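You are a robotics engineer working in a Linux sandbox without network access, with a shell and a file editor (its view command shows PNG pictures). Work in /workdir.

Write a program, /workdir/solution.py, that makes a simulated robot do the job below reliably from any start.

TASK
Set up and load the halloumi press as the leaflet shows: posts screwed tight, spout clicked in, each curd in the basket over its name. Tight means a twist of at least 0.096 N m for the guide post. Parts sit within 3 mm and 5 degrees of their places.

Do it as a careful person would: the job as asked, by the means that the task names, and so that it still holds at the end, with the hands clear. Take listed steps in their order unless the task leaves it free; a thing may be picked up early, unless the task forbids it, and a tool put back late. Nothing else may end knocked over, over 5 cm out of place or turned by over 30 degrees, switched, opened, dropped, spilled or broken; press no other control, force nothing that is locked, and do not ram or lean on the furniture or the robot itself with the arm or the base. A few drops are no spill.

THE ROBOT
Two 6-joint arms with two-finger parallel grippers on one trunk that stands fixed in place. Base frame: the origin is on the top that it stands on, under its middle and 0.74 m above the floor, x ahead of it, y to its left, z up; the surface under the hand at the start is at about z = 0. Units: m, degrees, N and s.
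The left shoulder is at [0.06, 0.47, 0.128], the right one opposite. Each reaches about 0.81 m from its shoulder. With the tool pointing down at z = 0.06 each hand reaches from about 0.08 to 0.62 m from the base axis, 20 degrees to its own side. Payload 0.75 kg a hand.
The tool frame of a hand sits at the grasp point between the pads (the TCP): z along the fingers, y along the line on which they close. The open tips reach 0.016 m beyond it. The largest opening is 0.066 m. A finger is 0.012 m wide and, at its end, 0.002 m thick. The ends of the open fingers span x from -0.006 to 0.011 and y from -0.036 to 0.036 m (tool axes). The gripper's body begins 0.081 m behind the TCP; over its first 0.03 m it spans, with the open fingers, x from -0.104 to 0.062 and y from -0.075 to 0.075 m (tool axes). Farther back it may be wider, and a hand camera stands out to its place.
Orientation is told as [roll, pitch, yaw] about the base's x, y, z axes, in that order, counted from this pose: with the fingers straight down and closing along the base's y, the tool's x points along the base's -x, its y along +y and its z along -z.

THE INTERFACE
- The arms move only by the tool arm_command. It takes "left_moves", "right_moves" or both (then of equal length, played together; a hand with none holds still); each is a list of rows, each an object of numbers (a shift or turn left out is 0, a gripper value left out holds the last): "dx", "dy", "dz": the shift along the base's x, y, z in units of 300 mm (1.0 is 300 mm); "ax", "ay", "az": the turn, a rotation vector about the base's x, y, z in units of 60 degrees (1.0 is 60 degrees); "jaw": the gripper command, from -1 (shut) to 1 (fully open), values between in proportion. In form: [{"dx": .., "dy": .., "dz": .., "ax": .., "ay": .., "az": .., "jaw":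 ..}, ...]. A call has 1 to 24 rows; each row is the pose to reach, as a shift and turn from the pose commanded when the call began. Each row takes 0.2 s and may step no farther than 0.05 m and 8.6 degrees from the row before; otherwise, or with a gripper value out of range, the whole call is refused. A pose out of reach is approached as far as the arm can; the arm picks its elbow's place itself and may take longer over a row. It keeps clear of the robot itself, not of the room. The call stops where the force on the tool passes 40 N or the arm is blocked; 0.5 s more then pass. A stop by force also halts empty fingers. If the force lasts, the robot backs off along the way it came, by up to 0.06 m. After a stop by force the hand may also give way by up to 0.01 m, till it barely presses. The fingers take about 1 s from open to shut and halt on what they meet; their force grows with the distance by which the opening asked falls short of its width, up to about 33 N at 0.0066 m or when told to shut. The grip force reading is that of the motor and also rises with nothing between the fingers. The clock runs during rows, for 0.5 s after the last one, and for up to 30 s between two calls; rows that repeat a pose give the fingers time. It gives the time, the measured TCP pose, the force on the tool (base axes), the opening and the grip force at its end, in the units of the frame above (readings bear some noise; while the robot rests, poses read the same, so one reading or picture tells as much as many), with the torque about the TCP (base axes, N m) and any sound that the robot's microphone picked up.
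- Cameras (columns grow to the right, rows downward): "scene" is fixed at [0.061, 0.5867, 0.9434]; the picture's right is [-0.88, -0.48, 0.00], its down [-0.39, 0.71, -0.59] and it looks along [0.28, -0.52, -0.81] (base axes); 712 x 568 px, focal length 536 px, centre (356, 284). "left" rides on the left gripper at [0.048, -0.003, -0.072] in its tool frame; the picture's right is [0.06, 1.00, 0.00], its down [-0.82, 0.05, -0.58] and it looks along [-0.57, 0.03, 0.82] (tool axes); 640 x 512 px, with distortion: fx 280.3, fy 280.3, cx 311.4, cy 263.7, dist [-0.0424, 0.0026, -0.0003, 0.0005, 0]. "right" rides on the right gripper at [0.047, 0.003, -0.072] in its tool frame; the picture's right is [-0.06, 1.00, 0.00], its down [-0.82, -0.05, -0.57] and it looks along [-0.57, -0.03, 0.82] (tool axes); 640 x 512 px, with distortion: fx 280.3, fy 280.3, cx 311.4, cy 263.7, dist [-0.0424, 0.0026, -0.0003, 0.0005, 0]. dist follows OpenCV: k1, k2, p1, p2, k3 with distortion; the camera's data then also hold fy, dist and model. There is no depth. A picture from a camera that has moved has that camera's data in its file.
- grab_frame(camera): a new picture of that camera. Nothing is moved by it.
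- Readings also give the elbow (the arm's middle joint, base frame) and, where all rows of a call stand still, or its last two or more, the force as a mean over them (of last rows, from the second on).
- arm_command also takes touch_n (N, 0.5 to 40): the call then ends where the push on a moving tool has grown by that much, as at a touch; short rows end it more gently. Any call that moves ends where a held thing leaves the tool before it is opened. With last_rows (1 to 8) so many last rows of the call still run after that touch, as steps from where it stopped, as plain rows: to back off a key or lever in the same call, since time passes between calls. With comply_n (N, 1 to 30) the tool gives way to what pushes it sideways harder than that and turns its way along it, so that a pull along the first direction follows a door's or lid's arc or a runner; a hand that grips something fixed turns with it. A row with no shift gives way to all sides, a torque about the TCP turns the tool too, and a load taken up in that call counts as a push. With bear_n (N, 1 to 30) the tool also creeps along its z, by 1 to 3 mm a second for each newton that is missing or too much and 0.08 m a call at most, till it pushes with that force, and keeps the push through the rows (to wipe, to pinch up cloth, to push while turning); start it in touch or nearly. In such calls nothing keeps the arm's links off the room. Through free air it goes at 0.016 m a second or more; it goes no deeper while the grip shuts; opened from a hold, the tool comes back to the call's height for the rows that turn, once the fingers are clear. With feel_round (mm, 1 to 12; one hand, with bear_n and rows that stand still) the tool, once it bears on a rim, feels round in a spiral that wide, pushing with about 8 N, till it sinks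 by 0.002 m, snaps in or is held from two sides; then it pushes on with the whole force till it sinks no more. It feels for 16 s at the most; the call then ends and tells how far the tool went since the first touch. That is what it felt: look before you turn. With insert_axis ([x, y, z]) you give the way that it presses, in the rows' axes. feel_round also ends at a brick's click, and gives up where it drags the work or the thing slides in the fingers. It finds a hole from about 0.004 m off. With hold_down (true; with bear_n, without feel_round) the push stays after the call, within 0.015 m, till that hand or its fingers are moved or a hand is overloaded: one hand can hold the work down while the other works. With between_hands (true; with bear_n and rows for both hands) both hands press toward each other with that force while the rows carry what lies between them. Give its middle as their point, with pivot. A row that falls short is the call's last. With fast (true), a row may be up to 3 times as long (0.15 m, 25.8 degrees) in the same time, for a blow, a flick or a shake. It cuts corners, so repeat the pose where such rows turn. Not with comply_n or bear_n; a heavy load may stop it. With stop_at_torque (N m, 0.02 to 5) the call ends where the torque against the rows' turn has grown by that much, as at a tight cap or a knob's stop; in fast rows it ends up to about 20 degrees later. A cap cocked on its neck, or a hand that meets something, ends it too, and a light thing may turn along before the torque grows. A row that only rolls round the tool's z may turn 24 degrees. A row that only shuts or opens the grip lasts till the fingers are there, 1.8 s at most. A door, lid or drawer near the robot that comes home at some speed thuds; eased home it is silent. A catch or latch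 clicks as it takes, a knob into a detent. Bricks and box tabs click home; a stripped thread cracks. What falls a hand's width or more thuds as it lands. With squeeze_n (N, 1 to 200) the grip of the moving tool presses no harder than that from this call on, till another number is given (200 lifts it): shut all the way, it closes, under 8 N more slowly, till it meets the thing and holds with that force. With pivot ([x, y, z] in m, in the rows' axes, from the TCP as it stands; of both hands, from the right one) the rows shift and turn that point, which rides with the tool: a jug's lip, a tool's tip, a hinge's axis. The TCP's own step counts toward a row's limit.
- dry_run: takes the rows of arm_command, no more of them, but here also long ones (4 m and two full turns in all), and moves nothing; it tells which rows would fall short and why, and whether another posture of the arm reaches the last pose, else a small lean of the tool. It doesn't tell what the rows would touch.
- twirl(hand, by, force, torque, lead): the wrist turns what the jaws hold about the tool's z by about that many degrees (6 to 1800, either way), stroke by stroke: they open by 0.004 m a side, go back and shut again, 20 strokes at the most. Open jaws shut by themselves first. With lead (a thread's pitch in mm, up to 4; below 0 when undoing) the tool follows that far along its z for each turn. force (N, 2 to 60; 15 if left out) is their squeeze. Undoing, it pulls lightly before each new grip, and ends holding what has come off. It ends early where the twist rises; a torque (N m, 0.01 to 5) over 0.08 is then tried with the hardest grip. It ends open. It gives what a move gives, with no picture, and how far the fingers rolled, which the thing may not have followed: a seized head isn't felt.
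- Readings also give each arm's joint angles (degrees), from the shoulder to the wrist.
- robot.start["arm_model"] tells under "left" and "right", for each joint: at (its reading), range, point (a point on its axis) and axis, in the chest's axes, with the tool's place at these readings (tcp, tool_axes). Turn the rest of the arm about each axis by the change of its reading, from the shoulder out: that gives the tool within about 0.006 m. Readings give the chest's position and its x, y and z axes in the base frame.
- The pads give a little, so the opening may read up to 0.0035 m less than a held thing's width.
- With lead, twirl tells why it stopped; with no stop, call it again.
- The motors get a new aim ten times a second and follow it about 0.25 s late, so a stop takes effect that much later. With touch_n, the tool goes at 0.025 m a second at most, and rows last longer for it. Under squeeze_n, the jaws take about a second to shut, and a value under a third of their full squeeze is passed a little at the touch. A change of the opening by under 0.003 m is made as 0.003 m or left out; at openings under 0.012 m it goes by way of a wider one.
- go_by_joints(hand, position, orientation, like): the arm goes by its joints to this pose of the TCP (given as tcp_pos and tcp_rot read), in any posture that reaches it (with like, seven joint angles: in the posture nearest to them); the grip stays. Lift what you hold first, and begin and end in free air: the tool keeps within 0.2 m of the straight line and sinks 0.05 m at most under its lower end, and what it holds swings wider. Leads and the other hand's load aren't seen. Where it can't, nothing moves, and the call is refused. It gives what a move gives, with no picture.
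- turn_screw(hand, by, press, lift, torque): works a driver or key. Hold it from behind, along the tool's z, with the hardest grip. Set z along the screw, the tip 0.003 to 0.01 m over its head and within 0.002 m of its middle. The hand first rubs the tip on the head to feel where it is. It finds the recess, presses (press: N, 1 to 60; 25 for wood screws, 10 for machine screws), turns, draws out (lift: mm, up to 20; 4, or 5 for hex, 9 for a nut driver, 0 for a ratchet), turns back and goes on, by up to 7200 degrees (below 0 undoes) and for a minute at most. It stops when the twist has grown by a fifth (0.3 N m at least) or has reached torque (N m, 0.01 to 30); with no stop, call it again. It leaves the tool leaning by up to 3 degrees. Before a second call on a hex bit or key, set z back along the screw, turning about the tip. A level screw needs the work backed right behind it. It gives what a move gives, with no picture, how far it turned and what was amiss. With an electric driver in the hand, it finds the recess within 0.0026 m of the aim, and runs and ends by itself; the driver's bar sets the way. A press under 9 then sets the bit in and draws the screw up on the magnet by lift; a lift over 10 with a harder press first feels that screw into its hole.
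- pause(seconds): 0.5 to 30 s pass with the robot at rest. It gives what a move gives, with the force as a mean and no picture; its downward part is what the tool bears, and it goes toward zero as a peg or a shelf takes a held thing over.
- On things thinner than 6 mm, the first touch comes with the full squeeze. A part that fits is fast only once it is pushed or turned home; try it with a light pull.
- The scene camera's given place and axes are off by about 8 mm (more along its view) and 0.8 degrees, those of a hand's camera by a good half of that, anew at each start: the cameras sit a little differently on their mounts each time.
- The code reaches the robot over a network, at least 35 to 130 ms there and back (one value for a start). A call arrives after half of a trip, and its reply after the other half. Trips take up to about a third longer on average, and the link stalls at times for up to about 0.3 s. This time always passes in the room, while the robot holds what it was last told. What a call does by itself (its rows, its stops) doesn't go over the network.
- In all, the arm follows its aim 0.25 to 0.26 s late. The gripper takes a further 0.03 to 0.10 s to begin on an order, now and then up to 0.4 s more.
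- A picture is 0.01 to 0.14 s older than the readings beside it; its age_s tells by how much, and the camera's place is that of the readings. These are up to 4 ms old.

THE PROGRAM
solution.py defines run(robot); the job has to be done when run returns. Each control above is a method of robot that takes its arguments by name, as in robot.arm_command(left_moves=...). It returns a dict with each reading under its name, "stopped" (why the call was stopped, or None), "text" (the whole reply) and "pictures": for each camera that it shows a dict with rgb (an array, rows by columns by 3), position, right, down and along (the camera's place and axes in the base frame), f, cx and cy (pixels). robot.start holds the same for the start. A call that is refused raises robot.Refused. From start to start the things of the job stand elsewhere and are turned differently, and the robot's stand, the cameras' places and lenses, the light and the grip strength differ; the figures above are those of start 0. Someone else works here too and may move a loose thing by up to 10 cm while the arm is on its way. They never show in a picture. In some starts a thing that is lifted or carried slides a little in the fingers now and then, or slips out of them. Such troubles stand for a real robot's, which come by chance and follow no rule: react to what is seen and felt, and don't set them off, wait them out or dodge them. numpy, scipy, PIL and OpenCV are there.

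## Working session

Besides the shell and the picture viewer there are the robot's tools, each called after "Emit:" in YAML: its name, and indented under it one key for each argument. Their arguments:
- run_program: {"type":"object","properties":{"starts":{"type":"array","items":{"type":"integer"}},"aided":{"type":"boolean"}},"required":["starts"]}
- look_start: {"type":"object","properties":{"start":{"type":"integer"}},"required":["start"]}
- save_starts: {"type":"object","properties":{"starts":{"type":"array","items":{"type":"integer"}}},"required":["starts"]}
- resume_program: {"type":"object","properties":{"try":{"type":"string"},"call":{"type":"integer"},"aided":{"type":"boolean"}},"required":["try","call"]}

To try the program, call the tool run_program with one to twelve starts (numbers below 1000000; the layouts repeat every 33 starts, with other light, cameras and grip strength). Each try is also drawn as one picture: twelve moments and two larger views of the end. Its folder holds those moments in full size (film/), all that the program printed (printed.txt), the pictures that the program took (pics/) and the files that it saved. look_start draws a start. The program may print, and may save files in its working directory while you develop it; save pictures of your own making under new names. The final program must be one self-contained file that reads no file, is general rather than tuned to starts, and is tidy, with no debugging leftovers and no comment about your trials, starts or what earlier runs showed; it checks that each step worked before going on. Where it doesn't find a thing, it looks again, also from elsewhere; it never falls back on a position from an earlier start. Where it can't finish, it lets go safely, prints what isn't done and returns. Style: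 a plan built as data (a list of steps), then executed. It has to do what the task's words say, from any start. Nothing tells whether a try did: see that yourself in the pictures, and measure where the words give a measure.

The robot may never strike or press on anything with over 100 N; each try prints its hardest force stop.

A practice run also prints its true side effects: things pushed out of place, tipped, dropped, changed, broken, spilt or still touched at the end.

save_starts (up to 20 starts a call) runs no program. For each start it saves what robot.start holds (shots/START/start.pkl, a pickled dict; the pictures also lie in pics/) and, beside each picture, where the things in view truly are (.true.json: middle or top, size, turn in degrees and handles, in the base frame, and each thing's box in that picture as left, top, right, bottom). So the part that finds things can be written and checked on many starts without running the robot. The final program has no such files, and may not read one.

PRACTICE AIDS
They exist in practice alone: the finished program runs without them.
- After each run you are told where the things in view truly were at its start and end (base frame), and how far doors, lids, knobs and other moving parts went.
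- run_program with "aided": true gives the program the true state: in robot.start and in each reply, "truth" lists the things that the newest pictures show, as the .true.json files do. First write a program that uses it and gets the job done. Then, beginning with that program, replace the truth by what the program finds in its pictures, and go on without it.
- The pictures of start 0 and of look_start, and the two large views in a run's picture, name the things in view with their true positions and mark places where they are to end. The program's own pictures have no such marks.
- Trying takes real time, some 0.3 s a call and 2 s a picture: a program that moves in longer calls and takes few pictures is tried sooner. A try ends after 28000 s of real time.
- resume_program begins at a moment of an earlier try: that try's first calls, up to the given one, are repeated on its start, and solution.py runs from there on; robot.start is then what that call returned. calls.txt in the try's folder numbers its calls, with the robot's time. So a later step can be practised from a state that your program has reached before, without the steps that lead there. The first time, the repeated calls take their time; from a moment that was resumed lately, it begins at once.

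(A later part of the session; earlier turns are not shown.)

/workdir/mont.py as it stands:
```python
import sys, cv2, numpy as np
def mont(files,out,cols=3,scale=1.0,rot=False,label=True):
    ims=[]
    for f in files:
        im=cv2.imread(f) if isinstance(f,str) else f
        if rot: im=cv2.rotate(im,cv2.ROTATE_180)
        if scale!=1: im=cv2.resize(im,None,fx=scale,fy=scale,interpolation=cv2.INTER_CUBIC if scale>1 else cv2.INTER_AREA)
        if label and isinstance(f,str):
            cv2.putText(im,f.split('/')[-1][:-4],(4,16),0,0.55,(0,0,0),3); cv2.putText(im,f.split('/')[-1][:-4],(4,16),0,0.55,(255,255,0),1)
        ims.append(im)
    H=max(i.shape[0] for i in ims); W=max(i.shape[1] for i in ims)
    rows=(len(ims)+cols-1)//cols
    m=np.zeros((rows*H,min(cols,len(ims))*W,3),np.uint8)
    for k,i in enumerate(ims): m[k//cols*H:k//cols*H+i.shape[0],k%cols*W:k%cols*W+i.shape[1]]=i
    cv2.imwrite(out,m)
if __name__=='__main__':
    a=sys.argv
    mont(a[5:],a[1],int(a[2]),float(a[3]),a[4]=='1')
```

```bash
cd /workdir && cat src/g_planning.py
```

```text
# ------------------------------------------------------------------- planning

@dataclass
class Hold:
    """A point of a thing that the pads close on, so far from the fingertips, with the tool headed one of these ways.
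    The fingers come to it open by the gap beyond its width."""
    point: tuple
    width: float
    depth: float
    yaws: tuple = (0,)
    cost: float = 0.0
    gap: float = 22.0


@dataclass
class Handling:
    """Squeeze and weight are in newtons. The gates are the heights over its place, in millimetres, at which
    the thing has to be well aimed, and it may come to rest by the slack above its place. It comes down at a slant
    along its own x, and looks alike in so many turns. Where its place doesn't guide it, the hand has to centre it."""
    holds: list
    squeeze: float
    weight: float
    gates: tuple
    slack: float = 2.5
    slant: float = 0.0
    symmetry: int = 24
    guided: bool = True


ANY_YAW = tuple(range(0, 360, 15))
HANDLING = {
    "post": Handling([Hold((0, 0, 45), 18, 7), Hold((0, 0, 75), 18, 7, cost=0.5),
                      *[Hold((0, 0, z), 18, 5, cost=3, gap=12) for z in (32, 65, 100)]], 200, 1.0, (14,), 6.5, symmetry=48),
    "cup": Handling([Hold((0, 0, 41), 50, 12)], 10, 0.6, (10,)),
    "spout": Handling([Hold((12, 0, 13), 23.6, 5, (0, 180))], 200, 0.2, (23, 8), 2.8, 0.12, 1),
    "basket": Handling([Hold((0, 0, 32), 56, 12)], 12, 0.2, (9,), guided=False),
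    "curd": Handling([Hold((0, 0, 42), 48, 7)], 4, 0.7, (38,), guided=False),
    "follower": Handling([Hold((0, 0, 23), 17.5, 9)], 20, 0.15, (5,), guided=False),
    "beam": Handling([*[Hold((0, y, 12), 36, 7, (90, 270), abs(y) / 30) for y in (-40, -20, 0, 20, 40)],
                      *[Hold((0, y, 38), 12, 14, ANY_YAW, 3) for y in (-PEG_Y, PEG_Y)]], 200, 1.2, (53,), symmetry=2),
    "weight": Handling([Hold((0, 0, 22), 50, 12)], 200, 4.0, (44,)),
}
FINGERTIP = np.array([2.5, 0, 16.5]) * MM
LIFT, HOVER, STANDOFF, CRUISING_HEIGHT = 25 * MM, 10 * MM, 58 * MM, 62 * MM
EASY_LOW = np.array([-100, -70, 62, -70, 40, -135]) * DEG
EASY_HIGH = np.array([100, 55, 150, 70, 105, 135]) * DEG
MARGINS = (2, 5, 10, 18, 30)
FINGER_CROWDING = np.array([np.inf, 2, 0.8, 0.3, 0.1, 0])
BODY_CROWDING = np.array([np.inf, np.inf, 4, 1.2, 0.3, 0])
FOREARM = np.array([(0, 0, -45), (35, 0, -25), (-35, 0, -25), (0, 35, -25), (0, -35, -25)]) * MM
NO_CARGO = np.zeros((0, 3))
PARKED = (-15, 0.25, 0.3, 0, 0, 0)
WAYS_OUT = np.array([(0, 0, 40), (30, 0, 15), (-30, 0, 15), (0, 30, 15), (0, -30, 15)]) * MM
RISES = np.outer([90, 150, 230], UP) * MM
COST_OF_A_LEG = 4
STROKE_STEP, STROKE_OPENING, STROKE_PINCH = 5, 38 * MM, np.array([0, 0, 7]) * MM


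def stance(arm, inward, radius, height, tilt, sway, roll):
    """Joint angles of a pose that is given round the arm's own base, alike for both arms."""
    side = SIDE[arm.hand]
    outward = about_z(-side * inward * DEG)
    axes = outward @ about_x(side * sway * DEG) @ tool_axes(0, tilt * DEG) @ about_z(side * roll * DEG)
    return backward(arm.shoulder, pose(arm.shoulder * [1, 1, 0] + outward @ [radius, 0, height], axes))


def strain(q):
    """0 for an easy posture, more toward the joints' limits, and endless beyond them."""
    share = np.maximum((EASY_LOW - q) / (EASY_LOW - JOINT_LOW), (q - EASY_HIGH) / (JOINT_HIGH - EASY_HIGH)).clip(0)
    return np.where(share < 1, 3 * share ** 2, np.inf).sum(-1)


def standoff(T):
    return shifted(T, STANDOFF * unit(UP - T[..., :3, 2]))


def hand_points(opening):
    """The skin of the fingers and that of the rest of the gripper, in the tool's axes."""
    fingers = np.vstack([shape.skin + [0, side * opening / 2, 0] for side, shape in FINGERS.items()])
    blade = fingers[:, 2] > -40 * MM
    return fingers[blade], np.vstack([fingers[~blade][::3], GRIPPER_BODY.skin])


class Relief:
    """Height maps of all that stands on the table, each widened by one of the margins."""
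    CORNER, SIZE = np.array([-0.15, -1.0]), np.array([1050, 2000])

    def __init__(self, things):
        skin = np.vstack([FIXTURES.skin, *[apply(thing.pose, thing.shape.skin) for thing in things]])
        heights = np.zeros(self.SIZE, np.int16)
        np.maximum.at(heights.reshape(-1), self.cells(skin), np.rint(skin[:, 2] / MM).astype(np.int16))
        heights[int((TABLE_TOP[1, 0] - self.CORNER[0]) / MM):] = 2000
        self.layers = []
        for margin, step in zip(MARGINS, np.diff([0, *MARGINS])):
            heights = cv2.dilate(heights, cv2.getStructuringElement(cv2.MORPH_ELLIPSE, (2 * step + 1,) * 2))
            self.layers.append(heights.reshape(-1) + margin // 2)

    def cells(self, points):
        x, y = [((points[..., i] - self.CORNER[i]) / MM).astype(int).clip(0, self.SIZE[i] - 1) for i in (0, 1)]
        return x * self.SIZE[1] + y

    def room(self, points):
        """How many of the margins each set of points keeps."""
        cells, heights = self.cells(points), points[..., 2] / MM
        row, column = np.nonzero(heights < self.layers[-1][cells])
        kept = sum(heights[row, column] >= layer[cells[row, column]] for layer in self.layers)
        room = np.full(len(points), len(MARGINS))
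        np.minimum.at(room, row, kept)
        return room

    def crowding(self, arm, q, opening, cargo=NO_CARGO):
        """The cost of how near each posture brings the arm and its cargo to anything."""
        T, joints, _ = forward(arm.shoulder, q)
        fingers, body = hand_points(opening)
        forearm = np.linspace(joints[:, 2], joints[:, 4], 12, axis=1)[:, :, None] + FOREARM
        body = np.concatenate([apply(T, body), forearm.reshape(len(q), -1, 3)], 1)
        return FINGER_CROWDING[self.room(apply(T, np.vstack([fingers, cargo])))] + BODY_CROWDING[self.room(body)]

    def add_crowding(self, costs, arm, q, opening):
        """Adds to the costs that are finite the crowding of their postures."""
        finite = np.flatnonzero(np.isfinite(costs))
        for batch in np.split(finite, range(100, len(finite), 100)) if len(finite) else ():
            costs[batch] += self.crowding(arm, q[batch], opening)


@dataclass
class Grasp:
    """The tool's pose in the thing's frame, and the point of the tool at which the pads touch."""
    tool: np.ndarray
    pinch: np.ndarray
    width: float
    opening: float
    cost: float = 0.0


@functools.cache
def grasps_of(kind):
    """For each of the kind's holds, the grasps in which only the pads touch it."""
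    skin, groups = cKDTree(SHAPES[kind].skin), []
    for hold in HANDLING[kind].holds:
        pinch, grasps = FINGERTIP - hold.depth * MM * UP, []
        for yaw, tilt in itertools.product(hold.yaws, range(-132, 133, 6) if kind == "post" else range(-32, 57, 8)):
            tool = pose(np.array(hold.point) * MM, tool_axes(yaw * DEG, tilt * DEG)) @ pose(-pinch)
            grasp = Grasp(tool, pinch, hold.width * MM, min((hold.width + hold.gap) * MM, WIDEST), hold.cost)
            gaps = [skin.query(apply(tool, points), distance_upper_bound=0.01)[0].min()
                    for points in hand_points(grasp.opening)]
            if gaps[0] > 2 * MM and gaps[1] > 7 * MM:
                grasps.append(grasp)
        groups.append(grasps)
    return [grasps for grasps in groups if grasps]


def grasp_costs(arm, kind, T, relief, rise):
    """For each grasp of a thing at T: its cost, and the turn about the thing's own axis that it is best made with."""
    count, costs = HANDLING[kind].symmetry, []
    spins = pose(rotation=about_z(np.arange(count) * 2 * np.pi / count))
    for grasps in grasps_of(kind):
        tools = (T @ spins @ np.array([grasp.tool for grasp in grasps])[:, None]).reshape(-1, 4, 4)
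        q = backward(arm.shoulder, np.stack([tools, shifted(tools, rise * UP), standoff(tools)]))
        cost = strain(q).max(0) + (lean(-tools) / (40 * DEG)) ** 2 + (tools[:, 2, 1] / 0.25) ** 2 + grasps[0].cost / 2
        cost[(np.ptp(q, axis=0).max(1) > 60 * DEG) | (cost > 15)] = np.inf
        relief.add_crowding(cost, arm, q[0], grasps[0].opening)
        costs.append(cost.reshape(len(grasps), count))
    costs = np.vstack(costs)
    return costs.min(1), spins[costs.argmin(1)]


@dataclass
class Leg:
    """One carry: the arm takes the thing with this grasp and sets it down at the target."""
    arm: Arm
    grasp: Grasp
    target: np.ndarray
    final: bool
    cost: float


def free_spots(kind, relief, most=36):
    """Poses at which a thing may be set down on the way, with the most room round it."""
    rests = [pose(rotation=about_z(yaw)) @ LOOKS[kind].rest for yaw in yaws_of(45 if len(LOOKS[kind].yaws) > 1 else 360)]
    rests = [shifted(rest, -apply(rest, SHAPES[kind].centre) * [1, 1, 0]) for rest in rests] + [pose()] * (kind == "post")
    grid = np.stack(np.meshgrid(np.arange(0.06, 0.7, 0.015), np.arange(-0.5, 0.5, 0.015), [0.0]), -1).reshape(-1, 3)
    awkward = np.abs(grid[:, 1]) + 0.5 * np.abs(grid[:, 0] - 0.2)
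    spots = []
    for rest in rests:
        outline = apply(rest, SHAPES[kind].skin[::1 + len(SHAPES[kind].skin) // 200]) * [1, 1, 0]
        cost = BODY_CROWDING[relief.room(grid[:, None] + outline + 15 * MM * UP)] + 4 * awkward
        cost[relief.room(grid[:, None] + outline + 4 * MM * UP) < 2] = np.inf
        for _ in range(max(most // len(rests), 8)):
            if np.isfinite(cost.min()):
                spots.append(shifted(rest, grid[cost.argmin()]))
                cost[norm(grid - grid[cost.argmin()]) < 0.06] = np.inf
    return spots


def first_leg(arms, thing, goal, relief, spots=()):
    """The first carry of the cheapest way to the goal, straight or over some of the spots."""
    kind, poses = thing.kind, [goal, thing.pose, *spots]
    grasps = [(arm, grasp) for arm in arms for group in grasps_of(kind) for grasp in group]
    rises = [HANDLING[kind].gates[0] * MM + HOVER] + [LIFT] * (len(poses) - 1)
    costs, spins = zip(*[map(np.concatenate, zip(*[grasp_costs(arm, kind, T, relief, rise) for arm in arms]))
                         for T, rise in zip(poses, rises)])
    legs = np.array([cost + np.array(costs) for cost in costs])
    total, towards = sparse.csgraph.dijkstra(legs.min(2) + COST_OF_A_LEG, indices=0, return_predecessors=True)
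    if not np.isfinite(total[1]):
        return Leg(None, None, None, False, np.inf)
    stop = towards[1]
    best = legs[1, stop].argmin()
    arm, grasp = grasps[best]
    return Leg(arm, replace(grasp, tool=spins[1][best] @ grasp.tool),
               poses[stop] @ spins[stop][best] @ inverse(spins[1][best]), stop == 0, total[1])


def best_stroke(arms, axis, relief):
    """The arm, the tool's poses round the upright post and their pinch, for the best clockwise stroke."""
    options, steps = [], len(yaws_of(STROKE_STEP))
    spins = pose(rotation=about_z(-yaws_of(STROKE_STEP)))
    for arm, height, tilt in itertools.product(arms, (60, 85, 105), range(-60, 61, 10)):
        stroke = spins @ pose(height * MM * UP, tool_axes(0, tilt * DEG)) @ pose(-STROKE_PINCH)
        q = backward(arm.shoulder, axis @ stroke)
        cost = strain(q) + (tilt / 50) ** 2 + abs(height - 85) / 100
        cost += 0.2 * strain(backward(arm.shoulder, standoff(axis @ stroke)))
        cost[np.abs(q - np.roll(q, 1, 0)).max(1) > 3 * STROKE_STEP * DEG] = np.inf
        relief.add_crowding(cost, arm, q, STROKE_OPENING)
        for sweep in (40, 60, 80, 100, 120, 160, 200, 240):
            windows = (np.arange(steps)[:, None] + np.arange(sweep // STROKE_STEP + 1)) % steps
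            worst = cost[windows].max(1)
            options.append((worst.min() + 400 / sweep, arm, stroke[windows[worst.argmin()]]))
    cost, arm, stroke = min(options, key=lambda option: option[0])
    if not np.isfinite(cost):
        raise Trouble("no hand can turn the post")
    return arm, stroke


def route(arm, goal, relief, cargo=NO_CARGO):
    """Stretches of joint angles that lead from the arm's posture to the goal, clear of everything."""
    ends, parked = np.array([arm.q, goal]), stance(arm, *PARKED)
    tools = arm.tool_at(ends)
    raised = np.array([*[shifted(tools, shift) for shift in (*WAYS_OUT, *RISES)], standoff(tools)])
    stops = [*backward(arm.shoulder, raised, np.minimum(ends[:, 2], 45 * DEG)), [np.r_[q[0], parked[1:5], q[5]] for q in ends]]
    stops = np.vstack([ends, np.vstack(stops).clip(JOINT_LOW, JOINT_HIGH)])
    lengths = np.abs((stops[:, None] - stops) * [1, 1, 1, 0.5, 0.5, 0.3]).max(2)
    costs, paths = lengths + 0.15, {}
    ways_out = [{0, 2 + 2 * i} for i in range(len(WAYS_OUT))]
    while True:
        total, towards = sparse.csgraph.dijkstra(costs, indices=1, return_predecessors=True)
        if not np.isfinite(total[0]):
            raise Trouble(f"the {arm.hand} arm has no clear way")
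        chain = [0]
        while chain[-1] != 1:
            chain.append(towards[chain[-1]])
        links = list(zip(chain, chain[1:]))
        if all(link in paths for link in links):
            return [paths[link] for link in links]
        for a, b in set(links) - set(paths):
            paths[a, b] = np.linspace(stops[a], stops[b], 4 + int(lengths[a, b] / (1.2 * DEG)))
            paths[b, a] = paths[a, b][::-1]
            tools = arm.tool_at(paths[a, b])
            low = apply(tools[1:], np.vstack([FINGERTIP, cargo]))[..., 2].min(1) < CRUISING_HEIGHT
            crowding = relief.crowding(arm, paths[a, b][1:-1], arm.opening, cargo)
            crowding = crowding.clip(0, 30 if {a, b} in ways_out else np.inf)
            costs[a, b] = costs[b, a] = costs[a, b] + 20 * norm(np.diff(tools[:, :2, 3], axis=0)) @ low + crowding.sum()


def viewpoints(arms, points, relief, count, distance, facing=UP):
    """Arms and postures from which the points are seen, from that side and in several directions."""
    rng, middle, options = np.random.default_rng(0), points.mean(0), []
    for arm in arms if count else ():
        yaw, tilt, roll, down, aside, reach = rng.uniform([-180, 0, -180, 2, -25, 0.8], [180, 70, 180, 20, 25, 1.4], (4000, 6)).T
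        axes = tool_axes(yaw * DEG, tilt * DEG) @ about_z(roll * DEG)
        sight = axes @ about_y(-down * DEG) @ about_x(aside * DEG) @ UP
        eyes = middle - sight * distance * reach[:, None]
        q = backward(arm.shoulder, pose(eyes - axes @ arm.mount[:3, 3], axes))
        cost = strain(q) + 2 * reach + 0.5 / (-sight @ facing).clip(1e-3) ** 2 + (aside / 30) ** 2
        best = cost.argsort()[:300]
        q, sight, eyes, cost = q[best], sight[best], eyes[best], cost[best]
        rays = points + (eyes[:, None] - points) * np.linspace(0.08, 1, 40)[:, None, None, None]
        cost += 10 * (rays[..., 2] / MM < relief.layers[0][relief.cells(rays)]).any(0).mean(1)
        relief.add_crowding(cost, arm, q, WIDEST)
        options += zip(cost, [arm] * len(q), q, sight)
    chosen = []
    for _ in range(count):
        def cost_of(option):
            return option[0] + sum(4 * max(0, 1 - norm(option[3] - other[3]) / 0.6) for other in chosen)
        chosen.append(min(options, key=cost_of))
    return sorted([(arm, q) for cost, arm, q, _ in chosen if np.isfinite(cost)], key=lambda option: option[0].hand)
```

```bash
cd /workdir && grep -h '!!' runs/028_*/log.txt runs/027_*/log.txt | sed 's/^\[[0-9]*\] *//; s/[0-9.]\+/N/g' | sort | uniq -c | sort -rn | head -20; echo; sed -n '/=== STEP 0/,/=== STEP 1/p' runs/028_start21/log.txt | cut -c1-230 | head -90
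```

```text
    101 !! left hand out of reach, approached as far as the arm can: row N (row N: the arm would meet the robot's body; short by N m and N degrees)
      9 !! heard: snap
      5 !! stopped in row N (left hand): the force on the tool passed its limit at N N (the readings are from after the stop); the commanded pose is now the measured one
      2 !! stopped in row N (right hand): the held thing left the tool; the commanded pose is now the measured one
      1 !! stopped in row N (left hand): the held thing left the tool; the commanded pose is now the measured one

[63] === STEP 0 post friction [0.28, 0.19, 0.13, 0.0, 0.1, 0.0] [0.25, 0.27, 0.23, 0.05, 0.08, 0.03]
[63] SAVED 
[63] post  [ 156.6 -257.2   12.5] right tilt 27/66 pinch [ 0.  0. 45.] cost 8.8 -> [507.5 120.4  86. ] final
[69]     sight post found 0.96 moved [ 0.3  0.9 -1.3 -0.   0.  -0.3]
[69]       merit 1.09
[70]     settle [0.3 0.6 0.1] -> [ 0.3  0.6  0.1  0.   0.1 -0.2] in 0
[71]     sight post found 0.96 moved [ 0.1  0.2  0.1 -0.   0.   0. ]
[71]       merit 1.05
[72]     settle [-0.1  0.1 -1.6] -> [-0.1  0.1 -1.6 -0.1 -0.1  0.1] in 0
[73]     grip w 16.8 f 33.3 F [ 0.   0.9 -0.3] M [0.0, 0.0, -0.05]
[75]     fit_in_hand post found 0.81 moved [-0.2  0.8  0.  -0.1  0.9  0. ]
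[80]     fit_in_hand post found 0.86 moved [ 0.7  0.4  0.1  0.  -0.2 -0.3]
[80]     aim board found 0.74 moved [-5.2 -2.5  2.4 -0.  -0.   0. ]
[87]     settle [-7.3 -1.6 -5.1] -> [ 0.3 -0.5  0.4 -0.4  0.3 -0.7] in 7
[90]     lower to 0: 9.3 lateral [ 1.7  0.8  1.3 -0.3 -0.1 -0.9] z [ 0.2 -3.7 -7.8] rot [-0.9  0.3 -0.3] w 16.8 f 32.7 F [ 1.4  4.8 -0.3] M [0.01, -0.06, -0.09]
[92]     fit_in_hand post found 0.85 moved [ 0.1  0.  -0.1 -0.   0.  -0.1]
[92]     aim board found 0.63 moved [ 4.2  3.3 -1.9 -0.  -0.   0.2]
[97]     settle [  9.7   7.4 -12.4] -> [ 0.4 -0.1  0.5 -0.1  0.  -0.3] in 5
[99]     lower to 0: 13.5 lateral [-1.   0.7 -1.1  0.2] z [-4.1 -8. ] rot [-0.3  0.2 -0.3] w 16.8 f 33.1 F [2.8 4.4 0.6] M [0.06, 0.02, 0.11]
[101]     fit_in_hand post found 0.90 moved [ 0.1 -0.3  0.  -0.1 -0.2 -0.1]
[101]     aim board found 0.60 moved [ 3.5  2.7 -1.4 -0.  -0.   0.1]
[103]     settle [-1.   1.9 -5.8] -> [ 0.1  0.4  0.3  0.3  0.3 -0.3] in 2
[105]     lower to 0: 12.7 lateral [-1.5 -1.3 -1.3 -0.8] z [-3.1 -7. ] rot [-0.2  0.2  0. ] w 16.8 f 33.1 F [2.8 7.  0.7] M [-0.16, 0.07, -0.09]
[107]     fit_in_hand post found 0.88 moved [ 0.2  0.2  0.1 -0.1  0.1 -0.1]
[107]     aim board found 0.56 moved [ 4.9  1.3 -1.1  0.   0.  -0. ]
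[110]     settle [ 2.9 -2.6 -6.3] -> [-0.5 -0.2 -0.1  0.1  0.3  0.2] in 3
[112]     lower to 0: 12.3 lateral [ 0.3  0.4 -0.5 -0.7] z [-2.4 -6.3] rot [-0.2  0.1  0.2] w 16.8 f 33.0 F [1.2 4.  0.3] M [-0.04, 0.0, -0.09]
[114]     fit_in_hand post found 0.87 moved [-0.5  0.2 -0.5 -0.1 -0.  -0. ]
[114]     aim board found 0.60 moved [ 4.   3.2 -1.6 -0.  -0.   0.1]
[120]     settle [-0.1  5.1 -8. ] -> [-0.5  0.3 -0.2  0.3 -0.3  0.4] in 6
[122]     lower to 0: 13.8 lateral [-0.7  0.3 -1.5 -0.6] z [-3.9 -7.6] rot [-0.5  0.9 -0. ] w 16.8 f 33.1 F [3.5 7.6 0.1] M [-0.01, -0.02, -0.1]
[124]     fit_in_hand post found 0.89 moved [ 0.3 -0.3  0.4 -0.1  0.1 -0.1]
[124]     aim board found 0.86 moved [-3.4 -1.6  1.6  0.  -0.   0. ]
[127]     settle [-10.8  -6.8  -9. ] -> [-0.1  0.4  0.   0.4  0.1  0.1] in 3
[130]     lower to 0: 9.8 lateral [ 0.6  0.4 -1.  -0.6 -0.8 -0.3] z [-0.3 -3.8 -7.8] rot [-0.5  0.5 -0. ] w 16.8 f 33.1 F [-0.3 -1.7  0.3] M [0.03, 0.02, 0.07]
[131] TROUBLE step 0 the post doesn't go down into its place
[131]   -- free_hands
[135]     fit_in_hand post found 0.84 moved [-1.   0.4 -0.4  0.   0.2 -0.1]
[137]     settle [ -0.1   0.3 -10.2] -> [ 0.1 -0.5 -0.8  0.1 -0.2 -0.1] in 2
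[140]     lower to 0: 0.1 lateral [-0.3  0.3 -0.7 -0.5 -0.7 -0.6] z [ 0.6 -0.8 -2.1] rot [-0.3  0.1 -0.3] w 16.8 f 33.2 F [0.9 2.  6.1] M [-0.24, 0.2, 0.11]
[143]   -- locate_board
[155]     locate_board board found 0.77 moved [ 0.3  0.8  1.7  0.  -0.  -0.2]
[155]     locate_board board found 0.78 moved [-0.  -0.1  1.7  0.  -0.  -0. ]
[155] post  [ 157.6 -255.2   11.7] right tilt 27/66 pinch [ 0.  0. 45.] cost 8.8 -> [508.5 121.2  86. ] final
[158]     sight post found 0.93 moved [-0.6 -0.3 -0.3 -0.   0.  -0.1]
[158]       merit 1.08
[159]     settle [-0.   0.6  0.8] -> [-0.   0.6  0.8  0.   0.1  0.1] in 0
[160]     sight post found 0.93 moved [ 0.4  0.1  0.4 -0.   0.   0.1]
[160]       merit 0.98
[161]     settle [-0.2 -0.7 -1.2] -> [-0.2 -0.7 -1.2 -0.1 -0.1 -0.2] in 0
[162]     grip w 16.8 f 32.4 F [0.3 0.9 0.8] M [0.02, 0.01, 0.0]
[164]     fit_in_hand post found 0.83 moved [-0.4  1.  -0.   0.   0.9 -0.2]
[169]     fit_in_hand post found 0.89 moved [ 0.4  0.3  0.1 -0.  -0.1 -0.2]
[169]     aim board found 0.61 moved [ 4.7  2.8 -2.5 -0.   0.   0.1]
[170]     settle [  4.    3.3 -10.8] -> [ 0.1  0.  -1.2 -0.1  0.   0.2] in 1
[172]     lower to 0: 14.1 lateral [-1.2  0.  -1.   0. ] z [-3.1 -6.9] rot [ 0.  -0.2 -0.1] w 16.8 f 33.0 F [-2.1 -3.8 -0.7] M [0.03, -0.03, 0.09]
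[174]     fit_in_hand post found 0.90 moved [ 0.3 -0.4  0.1 -0.  -0.2 -0.1]
[174]     aim board found 0.52 moved [ 1.6  1.4 -1.  -0.   0.   0.1]
[178]     settle [-1.8 -1.5 -4.7] -> [ 0.2  0.2 -0.7 -0.1 -0.2 -0.3] in 4
[180]     lower to 0: 13.7 lateral [-0.2  0.5 -0.8 -0.6] z [-1.8 -6.9] rot [-0.3 -0.1 -0.3] w 16.8 f 32.8 F [2.9 6.2 1.2] M [-0.07, 0.05, -0.15]
[182]     fit_in_hand post found 0.85 moved [-0.2  0.5  0.3 -0.1  0.1 -0. ]
[182]     aim board found 0.59 moved [ 3.6  2.4 -2.1 -0.   0.   0.1]
[189]     settle [ 2.6  1.1 -8.5] -> [-0.7 -0.1 -0.8 -0.1 -0.2  0.3] in 7
[191]     lower to 0: 13.7 lateral [-0.9  0.  -0.6 -0.9] z [-3.4 -6.9] rot [-0.6  0.3 -0.2] w 16.8 f 32.9 F [3.5 5.5 0.3] M [-0.01, 0.01, 0.09]
[193]     fit_in_hand post found 0.89 moved [ 0.5  0.1  0.  -0.   0.1 -0.1]
[193]     aim board found 0.55 moved [-0.4  0.5  1.  -0.   0.   0. ]
[195]     settle [-2.  -4.3 -3.6] -> [ 0.1 -0.2 -0.1  0.  -0.1 -0.2] in 2
[198]     lower to 0: 10.0 lateral [ 0.7 -0.4 -1.2 -0.6 -1.2 -0.7] z [-1.7 -4.2 -7.9] rot [-0.6  0.5 -0.2] w 16.8 f 33.9 F [-2.1 -5.5 -0.5] M [0.13, -0.01, 0.07]
[200]     fit_in_hand post found 0.90 moved [-0.5 -0.1 -0.1 -0.1  0.  -0. ]
[200]     aim board found 0.76 moved [-0.3  0.2 -0.3 -0.   0.   0.1]
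[205]     settle [ -0.1   1.6 -13.2] -> [ 0.1 -0.1  0.2  0.1 -0.2 -0. ] in 5
[207]     lower to 0: 12.0 lateral [-0.3 -0.1  0.2 -0.3] z [-2.9 -6.2] rot [-0.  -0.4  0.1] w 16.8 f 33.3 F [ 0.1  1.9 -0.7] M [0.01, 0.1, -0.12]
[209]     fit_in_hand post found 0.90 moved [ 0.   0.   0.2 -0.1 -0.  -0.1]
[209]     aim board found 0.52 moved [-0.6  0.3 -0.2 -0.  -0.   0.1]
[211]     settle [-2.  -1.4 -7.5] -> [ 0.2 -0.2 -0.2 -0.1 -0.1 -0.1] in 2
[213]     lower to 0: 11.2 lateral [-1.3 -0.4 -0.7 -0.6] z [-1.4 -5. ] rot [-0.2 -0.3  0. ] w 16.8 f 33.2 F [-1.7 -3.2 -0.3] M [0.17, 0.02, 0.05]
[214] TROUBLE step 0 the post doesn't go down into its place
[214]   -- free_hands
[219]     fit_in_hand post found 0.84 moved [-0.6 -0.2 -0.3  0.   0.4 -0.1]
[223]     settle [ -1.   -0.8 -10.8] -> [ 0.   0.2 -0.4 -0.   0.5 -0.2] in 4
[225]     lower to 0: 0.3 lateral [ 0.4  0.1 -0.1 -0.2] z [ 0.4 -0.3] rot [ 0.3  0.2 -0.3] w 16.8 f 33.0 F [-0.7 -0.8  1.4] M [-0.11, 0.08, -0.08]
[228]   -- locate_board
[240]     locate_board board found 0.76 moved [ 0.1 -0.4  1.7  0.  -0.   0. ]
[240]     locate_board board found 0.76 moved [-0.  -0.1  1.7  0.  -0.  -0. ]
[240] post  [ 157.4 -255.    12.2] right tilt 27/66 pinch [ 0.  0. 45.] cost 8.8 -> [508.5 120.9  86. ] final
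[243]     sight post found 0.93 moved [-0.2  0.4 -0.8 -0.   0.  -0.1]
[243]       merit 1.06
[244]     settle [ 0.1 -0.1  0.7] -> [ 0.1 -0.1  0.7  0.1 -0.3 -0. ] in 0
[245]     sight post found 0.94 moved [ 0.1  0.1  0.2 -0.   0.  -0. ]
[245]       merit 1.04
```

```bash
cd /workdir && ls runs/028_start21/ov | sed -n 1,30p | tr '\n' ' '; python3 mont.py /tmp/m.jpg 3 1 0 runs/028_start21/ov/0080_board_aim.jpg runs/028_start21/ov/0092_board_aim.jpg runs/028_start21/ov/0124_board_aim.jpg runs/028_start21/ov/0080_post_fit_in_hand.jpg runs/028_start21/ov/0200_board_aim.jpg runs/028_start21/ov/0169_board_aim.jpg; cat src/c_sight.py
```

```text
0069_post_sight.jpg 0071_post_sight.jpg 0075_post_fit_in_hand.jpg 0080_board_aim.jpg 0080_post_fit_in_hand.jpg 0092_board_aim.jpg 0092_post_fit_in_hand.jpg 0101_board_aim.jpg 0101_post_fit_in_hand.jpg 0107_board_aim.jpg 0107_post_fit_in_hand.jpg 0114_board_aim.jpg 0114_post_fit_in_hand.jpg 0124_board_aim.jpg 0124_post_fit_in_hand.jpg 0135_post_fit_in_hand.jpg 0155_board_locate_board_0.jpg 0155_board_locate_board_1.jpg 0158_post_sight.jpg 0160_post_sight.jpg 0164_post_fit_in_hand.jpg 0169_board_aim.jpg 0169_post_fit_in_hand.jpg 0174_board_aim.jpg 0174_post_fit_in_hand.jpg 0182_board_aim.jpg 0182_post_fit_in_hand.jpg 0193_board_aim.jpg 0193_post_fit_in_hand.jpg 0200_board_aim.jpg # ------------------------------------------------------- pictures and fitting

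OPPONENT = np.array([[0.3, 0.5, 0.2], [1.2, -1.2, 0.0], [0.5, 0.5, -1.0]], np.float32)
TINT = np.array([[0.3, 0.5, 0.2], [1, -1, 0], [0, 1, -1]], np.float32)
NEAR_PLANE = 0.01


@dataclass(eq=False)
class Thing:
    kind: str
    pose: np.ndarray
    flavour: str = ""
    placed: bool = False
    lost: bool = False

    @property
    def shape(self):
        return SHAPES[self.kind]

    @property
    def centre(self):
        return apply(self.pose, self.shape.centre)

    @property
    def turns(self):
        """Whether a turn about the upright changes its look."""
        return self.kind in ("beam", "spout") or lean(self.pose) % np.pi > 45 * DEG


class Assembly:
    """The edges and triangles of things that move as one, in the frame of the first."""

    def __init__(self, things):
        parts = [(thing.shape, inverse(things[0].pose) @ thing.pose) for thing in things]
        self.points = np.concatenate([apply(T, shape.points) for shape, T in parts])
        self.triangles = np.concatenate([apply(T, shape.triangles) for shape, T in parts])
        self.tangents = np.concatenate([shape.tangents @ T[:3, :3].T for shape, T in parts])
        self.normals = np.concatenate([shape.normals @ T[:3, :3].T for shape, T in parts])
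        self.crease = np.concatenate([shape.crease for shape, _ in parts])
        self.rough = np.concatenate([shape.rough for shape, _ in parts])
        self.centre = things[0].shape.centre
        self.radius = norm(self.points - self.centre).max()


class View:
    """One picture of a hand's camera. Its place follows the arm's present calibration."""

    def __init__(self, arm, picture, told_pose):
        self.arm, self.told_pose, self.opening, self.rgb = arm, told_pose, arm.opening, picture["rgb"]
        self.focal = np.array([picture["f"], picture.get("fy", picture["f"])])
        self.centre = np.array([picture["cx"], picture["cy"]])
        self.dist = np.array(picture.get("dist", np.zeros(5)), float)
        self.size = np.array(self.rgb.shape[1::-1])
        self.colour = cv2.GaussianBlur(self.rgb.astype(np.float32), (0, 0), 0.6) @ OPPONENT.T
        self.locate()

    def locate(self):
        self.reading = backward(self.arm.told_shoulder, self.told_pose @ inverse(self.arm.told_mount))
        self.stand_at(self.arm.tool_at(self.reading + self.arm.offsets))

    def stand_at(self, tool):
        self.tool, self.pose = tool, tool @ self.arm.mount
        self.eye = self.pose[:3, 3]

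    def project(self, points):
        local = (points - self.eye) @ self.pose[:3, :3]
        flat = local[..., :2] / np.maximum(local[..., 2:], 1e-3)
        x, y = np.moveaxis(flat.clip(-2.2, 2.2), -1, 0)
        r = x * x + y * y
        k1, k2, p1, p2, k3 = self.dist
        gain = 1 + r * (k1 + r * (k2 + r * k3))
        return np.stack([x * gain + 2 * p1 * x * y + p2 * (r + 2 * x * x),
                         y * gain + 2 * p2 * x * y + p1 * (r + 2 * y * y)], -1) * self.focal + self.centre

    def undistort(self, pixels):
        K = np.array([[self.focal[0], 0, self.centre[0]], [0, self.focal[1], self.centre[1]], [0, 0, 1]])
        return cv2.undistortPoints(np.asarray(pixels, float).reshape(-1, 1, 2), K, self.dist)[:, 0]

    def inside(self, pixels, border=4):
        return ((pixels > border) & (pixels < self.size - 1 - border)).all(-1)

    def sample(self, pixels, image=None):
        image = self.colour if image is None else image
        return cv2.remap(image, pixels.astype(np.float32), None, cv2.INTER_LINEAR, borderMode=cv2.BORDER_REPLICATE)

    def finger_poses(self):
        return {side: self.tool @ pose((0, side * self.opening / 2, 0)) for side in FINGERS}

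    def clear_mask(self):
        """1 where the fingers don't cover the picture."""
        mask = np.ones(self.rgb.shape[:2], np.uint8)
        for side, T in self.finger_poses().items():
            for loft in FINGERS[side].lofts:
                cv2.fillConvexPoly(mask, cv2.convexHull(self.project(apply(T, loft)).astype(np.int32)), 0)
        return cv2.erode(mask, np.ones((7, 7), np.uint8))

    def shows(self, points):
        """The pixels of a grid of points, and whether each lies in the picture, clear of the fingers."""
        pixels = self.project(points)
        ahead = (points - self.eye) @ self.pose[:3, 2] > NEAR_PLANE
        return pixels, ahead & self.inside(pixels) & (self.sample(pixels, self.clear_mask()) > 0)

    def tint(self, pixels):
        """Lightness, redness and yellowness, against those of the table top."""
        return np.log(self.sample(pixels, self.rgb).astype(np.float32) + 10) @ TINT.T - self.arm.table_tint

    def hidden(self, points, bodies):
        """Which points lie behind one of the bodies, given as (shape, pose)."""
        rays = points - self.eye
        reach = norm(rays)
        rays = rays / reach[:, None]
        hidden = np.zeros(len(points), bool)
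        for shape, T in bodies:
            middle = apply(T, shape.centre) - self.eye
            along = (rays @ middle).clip(0, reach)
            near = np.flatnonzero(norm(middle - rays * along[:, None]) < shape.radius)
            if len(near):
                corners = apply(T, shape.triangles) - self.eye
                sides = np.cross(corners, np.roll(corners, -1, 1))
                volume = (sides[:, 0] * corners[:, 2]).sum(1)
                sides, volume = sides[volume < 0], volume[volume < 0]
                share = (rays[near] @ sides.reshape(-1, 3).T).reshape(len(near), -1, 3)
                hit = (share <= 0).all(2) & (share.sum(2) * (reach[near, None] - MM) < volume)
                hidden[near] |= hit.any(1)
        return hidden

    def outline(self, shape, T, others=(), most=400):
        """Indices of the shape's edge samples that this picture should show."""
        facing = np.einsum("nkd,nd->nk", shape.normals, apply(inverse(T), self.eye) - shape.points) > 0
        index = np.flatnonzero((facing[:, 0] != facing[:, 1]) | (shape.crease & facing.any(1)))
        points = apply(T, shape.points[index])
        index = index[self.inside(self.project(points)) & ((points - self.eye) @ self.pose[:3, 2] > NEAR_PLANE)]
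        index = index[::1 + len(index) // (2 * most)]
        bodies = [(shape, T), *[(FINGERS[s], F) for s, F in self.finger_poses().items()],
                  *[(other.shape, other.pose) for other in others]]
        return index[~self.hidden(apply(T, shape.points[index]), bodies)]

    def across(self, points, tangents):
        """Pixels of edge samples, the edges' normals there, and pixels moved along these per metre."""
        pixels = self.project(points)
        slopes = np.stack([self.project(points + 1e-4 * axis) - pixels for axis in np.eye(3)], -1) / 1e-4
        normals = unit(np.einsum("nkd,nd->nk", slopes, tangents))[:, ::-1] * [1, -1]
        return pixels, normals, np.einsum("nk,nkd->nd", normals, slopes)

    def edge_strength(self, pixels, normals, reach):
        """Edge contrast, in 0..1, at half-pixel steps from -reach to reach across each edge."""
        steps = np.arange(-2 * reach - 2, 2 * reach + 3) / 2
        line = pixels[:, None] + normals[:, None] * steps[:, None]
        along = normals[:, None, ::-1] * [1.2, -1.2]
        profile = (self.sample(line - along) + self.sample(line) + self.sample(line + along)) / 3
        slope = norm(profile[:, 3:-1] - profile[:, 1:-3]) / (profile[:, 2:-2, 0] + 30)
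        return slope / (slope + 0.06)

    def find_edges(self, pixels, normals, reach):
        """The offset of the nearest clear edge across each sample, and its contrast."""
        strength = self.edge_strength(pixels, normals, reach)
        left, mid, right = strength[:, :-2], strength[:, 1:-1], strength[:, 2:]
        offsets = np.arange(1 - 2 * reach, 2 * reach) / 2
        merit = ((mid >= left) & (mid > right)) * mid ** 2 * np.exp(-(offsets / reach) ** 2)
        pick = np.arange(len(pixels)), merit.argmax(1)
        fine = (left - right)[pick] / np.minimum(4 * (left - 2 * mid + right)[pick], -1e-6)
        return offsets[pick[1]] + fine.clip(-0.25, 0.25), mid[pick] * (merit[pick] > 0)


def lattice(play, radius, most=6000):
    """Evenly spaced twists from minus to plus each column of play, and the step between them at that radius."""
    sizes, step = norm(play[:3].T) + radius * norm(play[3:].T), 0.8 * MM
    while np.prod(2 * np.rint(sizes / step) + 1) > most:
        step *= 1.1
    steps = [np.arange(-n, n + 1) / max(n, 1) for n in np.rint(sizes / step)]
    return np.stack(np.meshgrid(*steps), -1).reshape(-1, 6) @ play.T, step


def search(shape, T, views, play, others):
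    """The nudge of T, within the play, that lays the most edges on edges in the pictures."""
    twists, step = lattice(play, 0.6 * shape.radius)
    scores = np.zeros(len(twists))
    for view in views:
        index = view.outline(shape, T, others, 120)
        if len(index) < 10:
            continue
        points = apply(T, shape.points[index])
        pixels, normals, slopes = view.across(points, shape.tangents[index] @ T[:3, :3].T)
        moves = twists @ np.c_[slopes, np.cross(points - T[:3, 3], slopes)].T
        reach = int(min(np.abs(moves).max(), 60)) + 2
        width = 1 + 2 * int(np.median(norm(slopes) * (step / 2 + shape.rough[index])))
        strength = cv2.blur(cv2.dilate(view.edge_strength(pixels, normals, reach), np.ones((1, width))), (width + 2, 1))
        steps = np.rint(2 * (moves + reach)).astype(int).clip(0, 4 * reach)
        scores += strength[np.arange(len(index)), steps].sum(1)
    return nudged(T, twists[scores.argmax()])


def refine(shape, T, views, doubt, others):
    """Least-squares fit of the pose to the pictures' edges.

    The columns of doubt are the twists by which the pose may be off.
    Gives the pose and the share of the expected edges that were found there.
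    """
    prior, stiffness = T, np.linalg.inv(doubt @ doubt.T + 1e-12 * np.eye(6))
    for round_, reach in enumerate((4, 3, 2, 2)):
        if round_ % 2 == 0:
            outlines = [view.outline(shape, T, others) for view in views]
        if sum(map(len, outlines)) < 15:
            return T, 0.0
        samples = []
        for view, index in zip(views, outlines):
            if len(index):
                points = apply(T, shape.points[index])
                pixels, normals, slopes = view.across(points, shape.tangents[index] @ T[:3, :3].T)
                stray = shape.rough[index] * norm(slopes)
                samples.append((np.c_[slopes, np.cross(points - T[:3, 3], slopes)], stray,
                                *view.find_edges(pixels, normals, reach + round(np.median(stray)))))
        rows, stray, offsets, contrast = map(np.concatenate, zip(*samples))
        step, error = np.zeros(6), twist_between(T, prior)
        for _ in range(4):
            miss = offsets - rows @ step
            weight = contrast ** 2 / (1 + 4 * stray ** 2) / (1 + (miss / (0.3 * reach + 2 * stray)) ** 2) ** 2
            step = np.linalg.solve((rows.T * weight) @ rows + stiffness,
                                   (rows.T * weight) @ offsets + stiffness @ error)
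        T = nudged(T, step)
        found = float(np.mean((np.abs(miss) < np.hypot(1, 1.5 * stray)) * np.clip(contrast / 0.4, 0, 1) ** 2))
    return T, found


def best_fit(shape, T, views, play, doubt, others):
    """The fit that starts from T, or from the best of its nudges where that comes out clearly better."""
    near, far = [refine(shape, start, views, doubt, others) for start in (T, search(shape, T, views, play, others))]
    return far if far[1] > near[1] + 0.04 else near


def spread_of(x=0.0, y=0.0, z=0.0, roll=0.0, pitch=0.0, yaw=0.0, axes=np.eye(3), pivot=np.zeros(3)):
    """Twists, as columns, of so many millimetres along the axes and degrees about them, round the pivot."""
    twists = np.block([[axes, np.cross(pivot, axes.T).T], [np.zeros((3, 3)), axes]])
    return twists * np.r_[np.array([x, y, z]) * MM, np.array([roll, pitch, yaw]) * DEG]
```

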